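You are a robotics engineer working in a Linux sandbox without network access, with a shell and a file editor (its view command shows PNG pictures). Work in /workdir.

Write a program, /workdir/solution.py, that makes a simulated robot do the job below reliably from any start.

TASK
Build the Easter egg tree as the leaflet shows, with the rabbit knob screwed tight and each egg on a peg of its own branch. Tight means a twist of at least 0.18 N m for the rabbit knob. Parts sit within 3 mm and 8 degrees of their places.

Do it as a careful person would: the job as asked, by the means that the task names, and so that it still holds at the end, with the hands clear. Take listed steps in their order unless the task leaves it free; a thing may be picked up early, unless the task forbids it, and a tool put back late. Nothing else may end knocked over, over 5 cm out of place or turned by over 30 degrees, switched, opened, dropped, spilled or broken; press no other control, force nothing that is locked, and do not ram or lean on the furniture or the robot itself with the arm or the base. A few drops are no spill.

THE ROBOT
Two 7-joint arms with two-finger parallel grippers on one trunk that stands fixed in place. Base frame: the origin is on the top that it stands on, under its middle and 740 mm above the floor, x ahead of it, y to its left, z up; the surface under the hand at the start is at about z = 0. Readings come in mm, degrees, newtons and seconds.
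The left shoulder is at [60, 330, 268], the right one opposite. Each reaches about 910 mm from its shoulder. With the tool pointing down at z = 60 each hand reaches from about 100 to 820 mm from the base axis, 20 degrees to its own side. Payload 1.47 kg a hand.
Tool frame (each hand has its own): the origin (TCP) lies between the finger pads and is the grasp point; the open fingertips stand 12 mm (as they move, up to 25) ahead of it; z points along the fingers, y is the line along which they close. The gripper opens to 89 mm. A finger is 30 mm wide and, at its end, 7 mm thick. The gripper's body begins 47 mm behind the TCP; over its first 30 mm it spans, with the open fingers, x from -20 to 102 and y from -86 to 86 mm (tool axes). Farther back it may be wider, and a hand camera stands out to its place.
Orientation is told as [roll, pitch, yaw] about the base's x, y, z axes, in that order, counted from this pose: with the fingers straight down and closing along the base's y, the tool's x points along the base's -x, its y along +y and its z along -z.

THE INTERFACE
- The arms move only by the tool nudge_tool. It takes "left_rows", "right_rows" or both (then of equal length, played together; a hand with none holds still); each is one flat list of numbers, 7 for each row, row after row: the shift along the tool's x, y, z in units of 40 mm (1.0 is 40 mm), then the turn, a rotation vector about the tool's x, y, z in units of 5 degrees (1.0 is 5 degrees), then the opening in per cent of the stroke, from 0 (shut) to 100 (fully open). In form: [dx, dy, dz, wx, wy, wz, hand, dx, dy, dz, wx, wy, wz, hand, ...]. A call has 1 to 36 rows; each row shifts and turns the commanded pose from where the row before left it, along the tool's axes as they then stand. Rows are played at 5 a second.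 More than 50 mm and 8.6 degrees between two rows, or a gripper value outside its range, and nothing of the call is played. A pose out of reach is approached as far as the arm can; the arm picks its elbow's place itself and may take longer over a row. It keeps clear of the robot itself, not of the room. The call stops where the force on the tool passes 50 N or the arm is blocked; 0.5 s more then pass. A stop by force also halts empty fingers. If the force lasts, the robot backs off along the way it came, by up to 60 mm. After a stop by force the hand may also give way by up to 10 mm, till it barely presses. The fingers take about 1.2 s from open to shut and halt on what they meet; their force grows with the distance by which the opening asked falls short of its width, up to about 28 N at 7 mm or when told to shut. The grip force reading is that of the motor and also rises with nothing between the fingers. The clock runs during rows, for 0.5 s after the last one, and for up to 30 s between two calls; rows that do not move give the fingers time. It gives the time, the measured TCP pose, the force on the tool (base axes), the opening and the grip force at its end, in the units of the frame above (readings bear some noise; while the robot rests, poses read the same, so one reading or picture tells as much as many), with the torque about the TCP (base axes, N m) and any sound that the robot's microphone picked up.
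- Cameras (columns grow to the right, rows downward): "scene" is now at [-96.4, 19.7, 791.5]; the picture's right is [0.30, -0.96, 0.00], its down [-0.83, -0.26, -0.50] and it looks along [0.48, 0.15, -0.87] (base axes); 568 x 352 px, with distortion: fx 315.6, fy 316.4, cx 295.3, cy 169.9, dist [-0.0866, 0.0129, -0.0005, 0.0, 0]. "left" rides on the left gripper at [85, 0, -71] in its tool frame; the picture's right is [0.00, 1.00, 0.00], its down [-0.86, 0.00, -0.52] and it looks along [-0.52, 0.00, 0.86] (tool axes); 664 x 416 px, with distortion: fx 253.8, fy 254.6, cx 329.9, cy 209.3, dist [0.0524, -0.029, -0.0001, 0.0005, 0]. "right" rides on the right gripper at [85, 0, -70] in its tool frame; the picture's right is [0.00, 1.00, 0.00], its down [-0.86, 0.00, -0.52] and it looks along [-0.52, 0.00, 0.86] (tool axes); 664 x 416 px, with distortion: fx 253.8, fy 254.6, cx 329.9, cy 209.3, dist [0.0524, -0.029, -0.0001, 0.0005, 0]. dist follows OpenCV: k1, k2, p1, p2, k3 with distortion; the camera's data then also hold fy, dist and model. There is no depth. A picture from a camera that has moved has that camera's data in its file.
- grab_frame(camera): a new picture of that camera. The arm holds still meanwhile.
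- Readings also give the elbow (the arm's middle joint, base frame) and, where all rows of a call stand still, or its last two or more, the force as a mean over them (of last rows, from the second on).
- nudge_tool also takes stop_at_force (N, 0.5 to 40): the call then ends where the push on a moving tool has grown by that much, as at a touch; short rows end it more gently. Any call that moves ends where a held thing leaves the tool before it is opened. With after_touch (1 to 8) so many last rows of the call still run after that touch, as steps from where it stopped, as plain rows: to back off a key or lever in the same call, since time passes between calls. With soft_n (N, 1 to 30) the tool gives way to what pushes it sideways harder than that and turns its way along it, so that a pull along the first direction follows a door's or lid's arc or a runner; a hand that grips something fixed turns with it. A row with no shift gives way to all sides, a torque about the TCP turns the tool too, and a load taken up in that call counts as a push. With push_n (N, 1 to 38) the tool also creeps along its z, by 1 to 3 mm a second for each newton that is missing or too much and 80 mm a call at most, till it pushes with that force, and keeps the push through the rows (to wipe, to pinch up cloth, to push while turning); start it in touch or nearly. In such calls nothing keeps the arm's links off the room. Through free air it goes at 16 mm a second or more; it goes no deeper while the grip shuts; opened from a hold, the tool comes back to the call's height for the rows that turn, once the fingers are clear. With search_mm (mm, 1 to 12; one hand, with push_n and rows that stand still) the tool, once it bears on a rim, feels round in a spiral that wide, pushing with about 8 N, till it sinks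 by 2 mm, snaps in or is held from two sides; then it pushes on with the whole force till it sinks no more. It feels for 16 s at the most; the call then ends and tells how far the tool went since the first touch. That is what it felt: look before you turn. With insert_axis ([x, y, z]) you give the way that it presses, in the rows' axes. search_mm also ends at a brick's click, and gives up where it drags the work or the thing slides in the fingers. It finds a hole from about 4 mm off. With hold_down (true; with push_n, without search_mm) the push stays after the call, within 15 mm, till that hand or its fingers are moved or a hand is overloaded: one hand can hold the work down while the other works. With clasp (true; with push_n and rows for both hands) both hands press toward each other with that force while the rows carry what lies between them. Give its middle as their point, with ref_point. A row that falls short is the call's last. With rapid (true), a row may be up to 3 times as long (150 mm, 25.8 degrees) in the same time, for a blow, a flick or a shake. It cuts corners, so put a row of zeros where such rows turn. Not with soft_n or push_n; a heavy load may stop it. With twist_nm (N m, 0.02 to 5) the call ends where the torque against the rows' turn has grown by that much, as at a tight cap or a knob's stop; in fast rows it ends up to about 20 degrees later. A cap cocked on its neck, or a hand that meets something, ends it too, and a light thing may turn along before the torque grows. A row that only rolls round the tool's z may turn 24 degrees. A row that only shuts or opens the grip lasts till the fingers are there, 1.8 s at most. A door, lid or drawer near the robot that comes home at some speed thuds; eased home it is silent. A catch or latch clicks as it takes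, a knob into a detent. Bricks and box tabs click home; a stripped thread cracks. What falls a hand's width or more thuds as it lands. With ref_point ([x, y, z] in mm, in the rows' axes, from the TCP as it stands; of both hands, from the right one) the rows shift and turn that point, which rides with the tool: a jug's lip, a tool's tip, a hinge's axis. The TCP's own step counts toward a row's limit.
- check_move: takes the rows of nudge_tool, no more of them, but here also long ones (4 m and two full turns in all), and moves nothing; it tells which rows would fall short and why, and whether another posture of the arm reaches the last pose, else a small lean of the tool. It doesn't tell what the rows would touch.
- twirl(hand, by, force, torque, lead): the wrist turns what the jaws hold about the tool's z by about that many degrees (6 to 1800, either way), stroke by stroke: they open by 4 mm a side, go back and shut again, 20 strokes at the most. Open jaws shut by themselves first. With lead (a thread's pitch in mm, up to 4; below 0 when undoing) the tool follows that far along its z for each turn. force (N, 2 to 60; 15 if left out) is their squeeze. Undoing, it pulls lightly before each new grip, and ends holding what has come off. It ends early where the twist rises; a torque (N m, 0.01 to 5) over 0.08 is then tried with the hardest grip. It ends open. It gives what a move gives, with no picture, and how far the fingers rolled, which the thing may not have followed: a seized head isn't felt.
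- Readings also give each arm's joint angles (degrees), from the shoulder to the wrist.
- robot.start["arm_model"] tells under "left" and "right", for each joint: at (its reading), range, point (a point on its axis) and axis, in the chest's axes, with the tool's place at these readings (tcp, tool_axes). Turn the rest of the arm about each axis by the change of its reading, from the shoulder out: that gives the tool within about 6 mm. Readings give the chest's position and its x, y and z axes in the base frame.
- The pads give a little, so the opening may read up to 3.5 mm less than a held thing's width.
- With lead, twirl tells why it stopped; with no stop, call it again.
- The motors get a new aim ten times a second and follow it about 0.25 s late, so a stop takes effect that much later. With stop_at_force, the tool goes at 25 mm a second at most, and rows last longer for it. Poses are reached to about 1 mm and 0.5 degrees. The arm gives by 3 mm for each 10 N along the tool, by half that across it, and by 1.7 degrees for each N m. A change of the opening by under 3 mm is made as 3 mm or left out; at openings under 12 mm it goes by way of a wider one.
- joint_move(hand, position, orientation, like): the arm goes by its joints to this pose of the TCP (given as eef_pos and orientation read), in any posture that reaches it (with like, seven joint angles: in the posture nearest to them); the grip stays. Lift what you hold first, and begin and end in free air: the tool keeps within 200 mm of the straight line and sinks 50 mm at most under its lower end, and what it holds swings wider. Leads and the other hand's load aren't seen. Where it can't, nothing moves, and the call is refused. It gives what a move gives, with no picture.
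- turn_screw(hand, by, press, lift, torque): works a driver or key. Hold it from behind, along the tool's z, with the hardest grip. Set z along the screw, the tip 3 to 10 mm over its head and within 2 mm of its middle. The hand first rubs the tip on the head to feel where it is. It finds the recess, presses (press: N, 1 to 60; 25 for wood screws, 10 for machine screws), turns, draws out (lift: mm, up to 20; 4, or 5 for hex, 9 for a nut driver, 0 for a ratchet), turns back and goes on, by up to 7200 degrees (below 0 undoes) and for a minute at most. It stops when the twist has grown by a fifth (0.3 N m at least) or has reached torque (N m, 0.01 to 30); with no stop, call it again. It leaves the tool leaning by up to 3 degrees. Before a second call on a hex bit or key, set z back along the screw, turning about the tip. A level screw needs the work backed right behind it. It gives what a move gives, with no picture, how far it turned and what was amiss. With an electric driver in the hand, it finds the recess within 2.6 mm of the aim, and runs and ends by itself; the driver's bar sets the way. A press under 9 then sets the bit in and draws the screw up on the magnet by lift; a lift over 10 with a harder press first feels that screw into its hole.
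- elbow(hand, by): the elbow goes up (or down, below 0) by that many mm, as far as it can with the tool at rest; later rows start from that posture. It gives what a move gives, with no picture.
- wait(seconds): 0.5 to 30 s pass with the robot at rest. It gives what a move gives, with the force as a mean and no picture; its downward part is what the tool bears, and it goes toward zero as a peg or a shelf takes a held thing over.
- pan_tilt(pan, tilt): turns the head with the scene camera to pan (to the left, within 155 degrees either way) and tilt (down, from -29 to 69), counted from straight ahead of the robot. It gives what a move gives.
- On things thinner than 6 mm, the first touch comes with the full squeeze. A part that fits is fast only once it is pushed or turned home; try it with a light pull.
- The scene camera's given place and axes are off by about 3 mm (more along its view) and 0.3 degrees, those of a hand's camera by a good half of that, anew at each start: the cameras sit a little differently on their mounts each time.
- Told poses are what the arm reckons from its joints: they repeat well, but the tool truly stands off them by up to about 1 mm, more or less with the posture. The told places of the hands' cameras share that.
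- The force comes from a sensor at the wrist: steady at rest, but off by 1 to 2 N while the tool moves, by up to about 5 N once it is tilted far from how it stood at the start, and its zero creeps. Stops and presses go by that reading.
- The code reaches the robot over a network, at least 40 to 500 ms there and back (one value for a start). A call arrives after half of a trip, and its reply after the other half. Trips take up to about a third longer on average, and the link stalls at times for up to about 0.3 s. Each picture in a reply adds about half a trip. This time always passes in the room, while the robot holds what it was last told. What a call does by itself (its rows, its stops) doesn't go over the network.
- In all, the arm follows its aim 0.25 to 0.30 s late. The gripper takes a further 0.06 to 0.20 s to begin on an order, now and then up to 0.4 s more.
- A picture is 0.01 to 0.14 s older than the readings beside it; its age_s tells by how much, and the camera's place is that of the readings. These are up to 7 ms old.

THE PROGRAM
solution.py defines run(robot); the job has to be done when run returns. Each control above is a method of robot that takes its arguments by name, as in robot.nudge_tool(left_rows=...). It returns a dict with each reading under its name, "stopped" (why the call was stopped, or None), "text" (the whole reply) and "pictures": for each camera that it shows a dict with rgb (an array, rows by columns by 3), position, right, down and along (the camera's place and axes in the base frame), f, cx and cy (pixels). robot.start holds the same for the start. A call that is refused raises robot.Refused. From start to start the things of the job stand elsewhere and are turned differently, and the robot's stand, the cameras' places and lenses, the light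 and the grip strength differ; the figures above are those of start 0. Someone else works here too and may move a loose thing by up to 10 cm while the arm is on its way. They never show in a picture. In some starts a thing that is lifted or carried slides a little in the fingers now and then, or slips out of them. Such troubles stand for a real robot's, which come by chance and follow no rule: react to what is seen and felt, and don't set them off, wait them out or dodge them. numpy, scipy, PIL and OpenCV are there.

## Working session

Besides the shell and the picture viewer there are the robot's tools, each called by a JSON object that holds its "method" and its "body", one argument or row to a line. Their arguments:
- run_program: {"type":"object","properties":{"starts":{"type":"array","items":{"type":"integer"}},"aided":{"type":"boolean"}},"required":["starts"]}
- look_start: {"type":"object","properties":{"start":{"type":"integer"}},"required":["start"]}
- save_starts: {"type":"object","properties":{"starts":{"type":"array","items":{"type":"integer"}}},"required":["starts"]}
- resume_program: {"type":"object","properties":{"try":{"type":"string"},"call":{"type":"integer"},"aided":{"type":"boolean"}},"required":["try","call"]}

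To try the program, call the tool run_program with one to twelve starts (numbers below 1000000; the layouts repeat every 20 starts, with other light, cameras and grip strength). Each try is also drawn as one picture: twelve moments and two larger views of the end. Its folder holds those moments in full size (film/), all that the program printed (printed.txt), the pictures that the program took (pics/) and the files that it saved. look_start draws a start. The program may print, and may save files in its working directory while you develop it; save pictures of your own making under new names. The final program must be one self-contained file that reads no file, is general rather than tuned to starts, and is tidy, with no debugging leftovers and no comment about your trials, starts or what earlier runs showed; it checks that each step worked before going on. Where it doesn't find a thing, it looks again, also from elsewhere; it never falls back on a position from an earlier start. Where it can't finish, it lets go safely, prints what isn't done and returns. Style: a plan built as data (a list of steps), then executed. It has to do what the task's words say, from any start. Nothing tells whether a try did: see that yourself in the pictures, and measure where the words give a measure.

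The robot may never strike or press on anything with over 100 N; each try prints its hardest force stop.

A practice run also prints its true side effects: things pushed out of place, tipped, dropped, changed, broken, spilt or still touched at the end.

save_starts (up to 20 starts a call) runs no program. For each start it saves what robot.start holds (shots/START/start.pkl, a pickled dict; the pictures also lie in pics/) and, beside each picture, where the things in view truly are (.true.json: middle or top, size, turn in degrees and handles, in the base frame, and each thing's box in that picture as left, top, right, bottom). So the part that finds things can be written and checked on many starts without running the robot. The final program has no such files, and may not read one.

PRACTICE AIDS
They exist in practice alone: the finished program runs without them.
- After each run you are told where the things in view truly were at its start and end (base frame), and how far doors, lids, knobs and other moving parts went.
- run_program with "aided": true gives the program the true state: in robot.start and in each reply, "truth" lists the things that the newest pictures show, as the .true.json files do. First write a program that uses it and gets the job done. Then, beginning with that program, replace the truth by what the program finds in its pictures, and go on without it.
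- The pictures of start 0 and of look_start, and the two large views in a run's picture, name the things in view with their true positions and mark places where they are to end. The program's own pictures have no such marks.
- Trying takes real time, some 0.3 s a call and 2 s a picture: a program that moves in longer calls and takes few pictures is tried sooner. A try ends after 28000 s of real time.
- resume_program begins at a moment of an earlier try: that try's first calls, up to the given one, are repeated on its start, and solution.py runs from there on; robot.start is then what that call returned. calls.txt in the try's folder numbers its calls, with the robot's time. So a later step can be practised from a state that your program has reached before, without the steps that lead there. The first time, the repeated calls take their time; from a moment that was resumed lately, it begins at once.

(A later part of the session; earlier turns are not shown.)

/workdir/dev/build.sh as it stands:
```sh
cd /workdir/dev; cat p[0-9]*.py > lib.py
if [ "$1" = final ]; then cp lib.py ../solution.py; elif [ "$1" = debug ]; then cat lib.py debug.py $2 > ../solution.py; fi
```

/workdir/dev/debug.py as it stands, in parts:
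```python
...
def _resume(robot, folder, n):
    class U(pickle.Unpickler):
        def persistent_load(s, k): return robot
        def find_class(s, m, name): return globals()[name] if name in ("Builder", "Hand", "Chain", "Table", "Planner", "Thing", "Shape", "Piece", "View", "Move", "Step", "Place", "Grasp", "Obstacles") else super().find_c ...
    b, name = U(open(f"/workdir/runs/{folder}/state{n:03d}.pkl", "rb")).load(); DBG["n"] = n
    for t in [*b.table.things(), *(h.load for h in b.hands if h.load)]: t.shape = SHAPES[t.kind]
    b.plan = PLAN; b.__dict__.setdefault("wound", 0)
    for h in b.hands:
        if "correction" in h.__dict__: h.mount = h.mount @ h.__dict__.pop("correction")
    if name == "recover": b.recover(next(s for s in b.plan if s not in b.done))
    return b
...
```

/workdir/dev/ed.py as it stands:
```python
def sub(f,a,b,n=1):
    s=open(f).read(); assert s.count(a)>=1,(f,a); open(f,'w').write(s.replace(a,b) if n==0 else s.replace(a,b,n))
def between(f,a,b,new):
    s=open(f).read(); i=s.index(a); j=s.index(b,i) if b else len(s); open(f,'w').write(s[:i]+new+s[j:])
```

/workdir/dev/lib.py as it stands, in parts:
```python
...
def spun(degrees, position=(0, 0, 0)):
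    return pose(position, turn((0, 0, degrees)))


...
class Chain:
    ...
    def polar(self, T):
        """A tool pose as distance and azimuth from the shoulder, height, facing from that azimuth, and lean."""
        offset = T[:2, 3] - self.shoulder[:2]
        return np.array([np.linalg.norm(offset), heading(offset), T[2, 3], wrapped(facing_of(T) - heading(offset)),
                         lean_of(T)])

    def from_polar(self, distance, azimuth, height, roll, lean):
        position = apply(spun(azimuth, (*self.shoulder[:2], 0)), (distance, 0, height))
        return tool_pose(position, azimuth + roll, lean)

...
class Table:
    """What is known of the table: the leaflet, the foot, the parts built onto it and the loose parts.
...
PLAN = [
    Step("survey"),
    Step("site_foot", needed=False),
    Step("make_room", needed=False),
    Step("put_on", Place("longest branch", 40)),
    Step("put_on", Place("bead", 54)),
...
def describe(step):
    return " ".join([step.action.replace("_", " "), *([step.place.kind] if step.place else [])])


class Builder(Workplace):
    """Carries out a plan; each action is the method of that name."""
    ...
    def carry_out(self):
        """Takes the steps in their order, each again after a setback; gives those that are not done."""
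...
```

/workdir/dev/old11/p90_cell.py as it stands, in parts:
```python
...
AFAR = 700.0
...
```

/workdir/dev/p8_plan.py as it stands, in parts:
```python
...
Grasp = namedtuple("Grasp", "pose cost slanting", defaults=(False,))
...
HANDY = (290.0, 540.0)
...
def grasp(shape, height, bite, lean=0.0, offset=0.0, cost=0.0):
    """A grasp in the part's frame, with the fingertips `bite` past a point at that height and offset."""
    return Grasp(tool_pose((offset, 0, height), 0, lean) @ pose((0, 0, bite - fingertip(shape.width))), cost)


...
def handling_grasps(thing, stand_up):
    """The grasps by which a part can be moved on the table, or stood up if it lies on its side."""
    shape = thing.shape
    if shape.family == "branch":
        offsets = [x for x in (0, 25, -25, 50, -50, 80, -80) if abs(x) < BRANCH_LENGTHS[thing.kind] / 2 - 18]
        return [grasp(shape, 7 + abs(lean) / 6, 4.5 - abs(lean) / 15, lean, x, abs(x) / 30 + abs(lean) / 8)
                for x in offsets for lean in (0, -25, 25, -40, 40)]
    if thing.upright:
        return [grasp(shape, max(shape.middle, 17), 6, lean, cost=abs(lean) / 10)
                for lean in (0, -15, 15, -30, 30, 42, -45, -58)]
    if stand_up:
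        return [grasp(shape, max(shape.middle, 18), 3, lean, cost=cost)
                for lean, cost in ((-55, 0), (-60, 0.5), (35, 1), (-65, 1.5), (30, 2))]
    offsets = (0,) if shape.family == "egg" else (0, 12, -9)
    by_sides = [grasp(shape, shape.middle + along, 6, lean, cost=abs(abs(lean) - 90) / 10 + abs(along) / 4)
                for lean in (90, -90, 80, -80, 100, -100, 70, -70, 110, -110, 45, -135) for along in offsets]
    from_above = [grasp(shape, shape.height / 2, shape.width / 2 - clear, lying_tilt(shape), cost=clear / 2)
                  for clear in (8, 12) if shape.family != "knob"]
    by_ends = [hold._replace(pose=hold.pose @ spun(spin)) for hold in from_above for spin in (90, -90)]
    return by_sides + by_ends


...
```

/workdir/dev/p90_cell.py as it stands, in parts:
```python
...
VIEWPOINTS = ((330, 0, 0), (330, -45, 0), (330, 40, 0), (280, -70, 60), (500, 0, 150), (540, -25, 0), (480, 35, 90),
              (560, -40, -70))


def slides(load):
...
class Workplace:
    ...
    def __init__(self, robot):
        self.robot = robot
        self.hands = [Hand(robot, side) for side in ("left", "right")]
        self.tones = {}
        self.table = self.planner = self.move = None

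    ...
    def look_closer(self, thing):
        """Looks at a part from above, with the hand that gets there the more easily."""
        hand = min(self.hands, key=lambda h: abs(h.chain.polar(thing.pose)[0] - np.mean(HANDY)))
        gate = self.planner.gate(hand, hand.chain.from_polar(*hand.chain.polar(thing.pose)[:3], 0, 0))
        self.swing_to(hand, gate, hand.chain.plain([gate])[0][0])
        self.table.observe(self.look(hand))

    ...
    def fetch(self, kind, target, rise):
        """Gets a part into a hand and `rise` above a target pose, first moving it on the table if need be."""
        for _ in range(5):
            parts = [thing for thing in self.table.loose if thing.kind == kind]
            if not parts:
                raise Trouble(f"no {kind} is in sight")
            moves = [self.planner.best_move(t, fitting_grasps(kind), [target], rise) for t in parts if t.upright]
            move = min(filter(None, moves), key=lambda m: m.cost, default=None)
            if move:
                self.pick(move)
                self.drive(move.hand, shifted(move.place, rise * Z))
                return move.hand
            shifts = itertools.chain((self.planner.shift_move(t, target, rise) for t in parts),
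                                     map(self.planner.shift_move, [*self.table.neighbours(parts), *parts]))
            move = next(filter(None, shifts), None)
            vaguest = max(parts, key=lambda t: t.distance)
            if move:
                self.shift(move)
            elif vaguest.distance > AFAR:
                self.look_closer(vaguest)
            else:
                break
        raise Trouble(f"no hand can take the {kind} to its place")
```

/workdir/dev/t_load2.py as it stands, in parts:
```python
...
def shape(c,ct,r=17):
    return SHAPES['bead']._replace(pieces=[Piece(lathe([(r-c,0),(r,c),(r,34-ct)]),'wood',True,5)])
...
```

```bash
cd /workdir/dev; cat > /tmp/e.py <<'EOF'
from ed import *
sub('p8_plan.py', '''    from_above = [grasp(shape, shape.height / 2,''', '''    askew = [Grasp(hold.pose @ spun(spin), hold.cost + 4) for hold in by_sides if hold.cost < 4 for spin in (10, -10)]
    from_above = [grasp(shape, shape.height / 2,''')
sub('p8_plan.py', 'return by_sides + by_ends', 'return by_sides + askew + by_ends')
sub('p90_cell.py', '''        """Looks at a part from above, with the hand that gets there the more easily."""
        hand = min(self.hands, key=lambda h: abs(h.chain.polar(thing.pose)[0] - np.mean(HANDY)))
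        gate = self.planner.gate(hand, hand.chain.from_polar(*hand.chain.polar(thing.pose)[:3], 0, 0))
''', '''        """Looks at a part from above with the hand that gets there the more easily, each time from another side."""
        hand = min(self.hands, key=lambda h: abs(h.chain.polar(thing.pose)[0] - np.mean(HANDY)))
        roll, self.close_looks = CLOSE_ROLLS[self.close_looks % len(CLOSE_ROLLS)], self.close_looks + 1
        gate = self.planner.gate(hand, hand.chain.from_polar(*hand.chain.polar(thing.pose)[:3], roll, 0))
''')
sub('p90_cell.py', '''              (560, -40, -70))
''', '''              (560, -40, -70))
CLOSE_ROLLS = (0, 70, -70, 140, -140)
''')
sub('p90_cell.py', '''        self.tones = {}
''', '''        self.tones, self.close_looks = {}, 0
''')
sub('p90_cell.py', '''        for _ in range(5):
            parts = [thing''', '''        looked = False
        for _ in range(6):
            parts = [thing''')
sub('p90_cell.py', '''            elif vaguest.distance > AFAR:
                self.look_closer(vaguest)
''', '''            elif vaguest.distance > AFAR or not looked:
                self.look_closer(vaguest)
                looked = True
''')
EOF
PYTHONPATH=.:$PYTHONPATH python3 /tmp/e.py; sh build.sh; cat r2.py; cat > r3.py <<'EOF'

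def _run(robot):
    Builder.close_looks = 0
    b = _resume(robot, "044_start162", 201)
    b.table.sheet = Table(b.table.leaflet).sheet
    b.plan = PLAN[:11]
    print("left", [describe(s) for s in b.carry_out()])
EOF
sed -i 's/^    if name == "recover": b.recover/    b.table.sheet = Table(b.table.leaflet).sheet\n    if name == "recover": b.recover/' debug.py
sh build.sh debug r3.py; export OMP_NUM_THREADS=1 OPENBLAS_NUM_THREADS=1; (nohup timeout 400 python3 t_reg.py 020,021 reg9.txt > /tmp/reg9.log 2>&1 &)
```

```text
del PLAN[8:]
CASES = [("035_start24", 90), ("035_start25", 86), ("035_start28", 35), ("035_start27", 33), ("035_start0", 292)]
def _run(robot):
    def miss(c):
        b = _resume0(robot, *c)
        return sum(np.linalg.norm(h.tool[:3, 3] - robot.start[h.side + "_eef_pos"]) for h in b.hands)
    c = min(CASES, key=miss); print("CASE", c, miss(c))
    print("Not done:", [describe(s) for s in _resume(robot, *c).carry_out()])
def _resume0(robot, folder, n):
    class U(pickle.Unpickler):
        def persistent_load(s, k): return robot
        def find_class(s, m, name): return globals()[name] if name in ("Builder", "Hand", "Chain", "Table", "Planner", "Thing", "Shape", "Piece", "View", "Move", "Step", "Place", "Grasp", "Obstacles") else super().find_class(m, name)
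    return U(open(f"/workdir/runs/{folder}/state{n:03d}.pkl", "rb")).load()[0]
```

{"method": "resume_program", "body": {
  "try": "044_start162",
  "call": 201
}}

```text
start 162: the program ran to its end; ended at 1071 s after 148 calls; force stops 0; side effects: none; picture: runs/045_start162/film.png
truly, at the start (base frame, mm): egg tree foot middle [329.0, 10.0, 105.0], turned -90.0 degrees; longest branch middle [280.0, 266.0, 13.0], turned -2.0 degrees; wooden bead middle [186.0, 76.0, 17.0], turned -134.0 degrees; pink peg egg middle [410.0, -136.0, 25.0], turned 0.0 degrees; pink peg egg middle [329.0, -325.0, 25.0], turned 124.0 degrees; long branch middle [436.0, 422.0, 13.0], turned -4.0 degrees; wooden bead middle [121.0, -211.0, 17.0], turned 147.0 degrees; blue peg egg middle [445.0, -309.0, 25.0], turned -88.0 degrees; blue peg egg middle [181.0, -316.0, 25.0], turned -95.0 degrees; short branch middle [312.0, 163.0, 13.0], turned 9.0 degrees; wooden bead middle [266.0, -393.0, 17.0], turned 71.0 degrees; yellow peg egg middle [521.0, -259.0, 25.0], turned -37.0 degrees; yellow peg egg middle [220.0, -39.0, 25.0], turned 15.0 degrees; shortest branch middle [212.0, 419.0, 13.0], turned 95.0 degrees; purple peg egg middle [606.0, -315.0, 25.0], turned -154.0 degrees; purple peg egg middle [129.0, -93.0, 25.0], turned -162.0 degrees
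truly, at the end (base frame, mm): egg tree foot middle [330.0, 10.0, 105.0], turned -91.0 degrees; longest branch middle [330.0, 10.0, 52.0], turned 89.0 degrees; wooden bead middle [330.0, 10.0, 71.0], turned -120.0 degrees; pink peg egg middle [410.0, -136.0, 25.0], turned 0.0 degrees; pink peg egg middle [329.0, -325.0, 25.0], turned 124.0 degrees; long branch middle [331.0, 11.0, 100.0], turned -1.0 degrees; wooden bead middle [331.0, 10.0, 119.0], turned 143.0 degrees; blue peg egg middle [445.0, -309.0, 25.0], turned -88.0 degrees; blue peg egg middle [181.0, -316.0, 25.0], turned -95.0 degrees; short branch middle [330.0, 11.0, 148.0], turned -92.0 degrees; wooden bead middle [330.0, 10.0, 167.0], turned 165.0 degrees; yellow peg egg middle [521.0, -259.0, 25.0], turned -37.0 degrees; yellow peg egg middle [220.0, -39.0, 25.0], turned 15.0 degrees; shortest branch middle [330.0, 10.0, 196.0], turned -3.0 degrees; purple peg egg middle [606.0, -315.0, 25.0], turned -154.0 degrees; purple peg egg middle [129.0, -93.0, 25.0], turned -162.0 degrees
Setback in step 'screw on rabbit knob': the rabbit knob slipped out of the left hand
Setback in step 'screw on rabbit knob': the rabbit knob lies otherwise than it seemed
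Setback in step 'screw on rabbit knob': the rabbit knob lies otherwise than it seemed
left []
9 steps done; t=1071 cpu=63
```

```bash
cd /workdir/dev; sh build.sh final; cat /tmp/reg9.log; cat /tmp/cmp.py; python3 /tmp/cmp.py reg8.txt reg9.txt | cut -c1-200 | head -70
```

```text
417 [(('bead', 'MISS'), 1), (('bead', 'ok'), 176), (('branch', 'MISS'), 5), (('branch', 'NEARMISS'), 1), (('branch', 'ok'), 181), (('egg', 'EXTRA'), 1), (('egg', 'MISS'), 7), (('egg', 'WRONG'), 1), (('egg', 'ok'), 788), (('foot', 'MOVED'), 3), (('knob', 'EXTRA'), 2), (('knob', 'MISS'), 2), (('knob', 'NEARMISS'), 3), (('knob', 'ok'), 91)]
import sys
a,b=(set(l for l in open(f) if ' ok ' not in l and ' MISS ' not in l) for f in sys.argv[1:3])
print('gone');print(''.join(sorted(a-b)[:30]));print('new');print(''.join(sorted(b-a)[:30]))
gone
/020_start0:62 r rabbit knob EXTRA [528. -11.  16.] up=False 1036

new
```

```bash
cd /workdir/runs/045_start162; grep -n "PICK\|Setback\|twirl\|twist\|seen.*knob" log.txt | sed 's/seen.*\(rabbit knob [^;]*\).*/seen \1/' | cut -c1-170 | head -60; cd /workdir/dev; for f in reg8.txt reg9.txt; do grep knob $f | awk '{print $5}' | sort | uniq -c | tr '\n' ' '; echo; done; python3 t_unused.py; awk 'length>120' p[0-9]*.py
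```

```text
3:   seen rabbit knob 460.3 54.3 lying
9:   seen rabbit knob 455.5 47.8 lying
17:   seen rabbit knob 458.2 52.5 lying
18: PICK #208 t=536 rabbit knob [458.  53.  16.] right c=9.9 off=18 lean=80 roll=141>135 J3=-0 aside=60 to [333. 267.  34.]
24:   seen rabbit knob 459.4 53.8 lying
43: PICK #221 t=581 rabbit knob [331. 263.  16.] left c=6.7 off=-18 lean=-55 roll=42>111 J3=-0 aside=60 to [385. 298.  30.]
53:   seen rabbit knob 333.2 265.5 lying
65:Setback in step 'screw on rabbit knob': the rabbit knob slipped out of the left hand
75:   seen rabbit knob 334.8 267.4 lying
81: PICK #237 t=624 rabbit knob [335. 267.  16.] left c=9.0 off=12 lean=35 roll=-145>-85 J3=27 aside=60 to [380. 303.  36.]
88:   seen rabbit knob 336.3 274.0 lying
107: PICK #250 t=668 rabbit knob [380. 316.  14.] left c=3.5 off=0 lean=-0 roll=48>49 J3=-0 aside=60 to [332.  10. 228.]
116:   seen rabbit knob 382.8 315.9 lying
117:Setback in step 'screw on rabbit knob': the rabbit knob lies otherwise than it seemed
121:   seen rabbit knob 382.9 316.1 lying
127:   seen rabbit knob 382.9 316.1 lying
133: PICK #260 t=690 rabbit knob [383. 316.  16.] left c=6.9 off=-18 lean=-55 roll=34>-90 J3=-0 aside=60 to [380. 333.  30.]
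140:   seen rabbit knob 382.3 317.0 lying
159: PICK #273 t=730 rabbit knob [380. 314.  13.] left c=4.3 off=0 lean=-0 roll=-132>-131 J3=-0 aside=60 to [332.  10. 228.]
168:   seen rabbit knob 380.2 309.2 lying
169:Setback in step 'screw on rabbit knob': the rabbit knob lies otherwise than it seemed
173:   seen rabbit knob 380.2 309.3 lying
179:   seen rabbit knob 380.2 309.3 lying
185: PICK #283 t=753 rabbit knob [380. 309.  16.] left c=7.2 off=-18 lean=-55 roll=91>50 J3=-0 aside=60 to [368. 303.  30.]
192:   seen rabbit knob 380.4 311.1 lying
211: PICK #296 t=794 rabbit knob [380. 315.  14.] left c=4.8 off=0 lean=-0 roll=18>19 J3=-0 aside=60 to [332.  10. 228.]
220:   seen rabbit knob 380.6 315.0
246:  #313 t=841 twirl l n=0 {'by': 140, 'force': 20, 'torque': 0.07, 'lead': 1.0} p=[330.5, 10.5, 230.5] o=[-0.1, 0.0, 60.2] F=[0.5, -0.1, 0.2] M=[0.01, 0.08, 0.01] w=47
250:  #315 t=855 twirl l n=0 {'by': 140, 'force': 20, 'torque': 0.07, 'lead': 1.0} p=[329.6, 10.7, 230.4] o=[0.0, -0.1, 60.3] F=[0.7, -0.4, 0.0] M=[0.07, 0.12, 0.01] w=46
254:  #317 t=869 twirl l n=0 {'by': 140, 'force': 20, 'torque': 0.07, 'lead': 1.0} p=[329.8, 11.4, 230.0] o=[0.1, -0.1, 60.1] F=[0.4, -0.6, 0.1] M=[0.1, 0.07, 0.01] w=45.
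258:  #319 t=883 twirl l n=0 {'by': 140, 'force': 20, 'torque': 0.07, 'lead': 1.0} p=[330.9, 9.7, 229.8] o=[0.0, 0.1, 60.0] F=[0.2, -0.2, 0.3] M=[0.02, 0.04, 0.01] w=47.2
262:  #321 t=897 twirl l n=0 {'by': 140, 'force': 20, 'torque': 0.07, 'lead': 1.0} p=[330.4, 10.0, 229.4] o=[0.0, 0.0, 60.2] F=[0.5, -0.6, 0.3] M=[0.08, 0.08, 0.01] w=47.
266:  #323 t=911 twirl l n=0 {'by': 140, 'force': 20, 'torque': 0.07, 'lead': 1.0} p=[330.0, 9.1, 230.7] o=[0.0, 0.1, 60.3] F=[0.5, -0.8, 0.4] M=[0.12, 0.09, 0.0] w=47.6 
270:  #325 t=924 twirl l n=0 {'by': 140, 'force': 20, 'torque': 0.07, 'lead': 1.0} p=[330.0, 10.6, 230.7] o=[-0.1, -0.1, 60.2] F=[0.6, -0.3, -0.1] M=[0.05, 0.1, 0.01] w=4
274:  #327 t=938 twirl l n=0 {'by': 140, 'force': 20, 'torque': 0.07, 'lead': 1.0} p=[330.1, 11.0, 230.1] o=[0.0, 0.0, 60.3] F=[0.4, -0.7, 0.3] M=[0.11, 0.07, 0.01] w=47.
278:  #329 t=951 twirl l n=0 {'by': 140, 'force': 20, 'torque': 0.07, 'lead': 1.0} p=[330.3, 11.2, 229.6] o=[0.0, 0.0, 60.0] F=[0.5, -0.7, 0.2] M=[0.1, 0.09, 0.02] w=45.5
282:  #331 t=965 twirl l n=0 {'by': 140, 'force': 20, 'torque': 0.07, 'lead': 1.0} p=[330.5, 10.2, 231.8] o=[0.0, -0.1, 60.2] F=[0.5, -0.9, 0.4] M=[0.13, 0.1, 0.01] w=47.
286:  #333 t=979 twirl l n=0 {'by': 140, 'force': 20, 'torque': 0.07, 'lead': 1.0} p=[330.4, 9.6, 229.8] o=[0.1, 0.0, 60.5] F=[0.7, -0.6, 0.2] M=[0.09, 0.12, 0.01] w=47.2
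290:  #335 t=993 twirl l n=0 {'by': 140, 'force': 20, 'torque': 0.07, 'lead': 1.0} p=[330.8, 10.4, 228.6] o=[0.2, 0.0, 60.1] F=[0.7, -1.0, 0.2] M=[0.15, 0.12, 0.01] w=45.
294:  #337 t=1007 twirl l n=0 {'by': 140, 'force': 20, 'torque': 0.07, 'lead': 1.0} p=[330.7, 9.4, 230.3] o=[0.0, 0.1, 60.3] F=[0.8, -1.0, 0.5] M=[0.15, 0.13, 0.01] w=47.
298:  #339 t=1020 twirl l n=0 {'by': 140, 'force': 20, 'torque': 0.07, 'lead': 1.0} p=[330.2, 9.6, 229.9] o=[-0.4, 0.0, 59.8] F=[0.8, -0.9, 0.5] M=[0.13, 0.14, 0.01] w=47
302:  #341 t=1034 twirl l n=0 {'by': 140, 'force': 20, 'torque': 0.07, 'lead': 1.0} p=[330.8, 10.2, 229.2] o=[0.1, -0.1, 60.3] F=[0.6, -0.9, 0.7] M=[0.14, 0.11, 0.01] w=4
306:  #343 t=1054 twirl l n=0 {'by': 140, 'force': 20, 'torque': 0.07, 'lead': 1.0} p=[330.9, 9.5, 231.3] o=[0.1, -0.1, -170.6] F=[0.8, -0.9, 0.5] M=[0.13, 0.13, 0.01] w=
307:* #343 fingers rolled: 27.0 | strokes: 2 | stopped: the twist at the wrist rose to the torque asked for
312:  #346 t=1068 nudge l n=36 {'push_n': 7, 'twist_nm': 0.27} p=[330.4, 9.7, 227.2] o=[0.0, 0.2, 93.0] F=[0.9, -0.4, 1.5] M=[0.11, 0.11, -0.07] w=30.8 q=[29, -10, 20, 12
      3 EXTRA       2 MISS       3 NEARMISS      94 ok 
      2 EXTRA       2 MISS       3 NEARMISS      91 ok 
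long identify 32
long bring_home 29
undefined top kind
undefined top colour
unknown attrs set()
```

```bash
cp /workdir/solution.py /workdir/dev/final_v3.py; wc -l /workdir/solution.py; head -30 /workdir/solution.py
```

```text
2261 /workdir/solution.py
"""Builds the Easter egg tree: threads the branches and beads on the post, screws the
rabbit knob on and sets the eggs on their pegs.

Lengths are in mm, angles in degrees, forces in N. A pose is a 4 x 4 matrix in the base
frame. A part's own frame lies in the middle of its underside, with z up.
"""
import contextlib
import copy
import functools
import itertools
import math
from collections import Counter, namedtuple

import cv2
import numpy as np
from scipy.ndimage import gaussian_filter1d
from scipy.spatial.distance import cdist
from scipy.spatial.transform import Rotation

# ---------------------------------------------------------------- geometry

Y, Z = np.eye(3)[1:]
DOWN = np.diag([-1.0, 1.0, -1.0])


def pose(position=(0, 0, 0), axes=None):
    T = np.eye(4)
    T[:3, 3] = position
    if axes is not None:
        T[:3, :3] = axes
```

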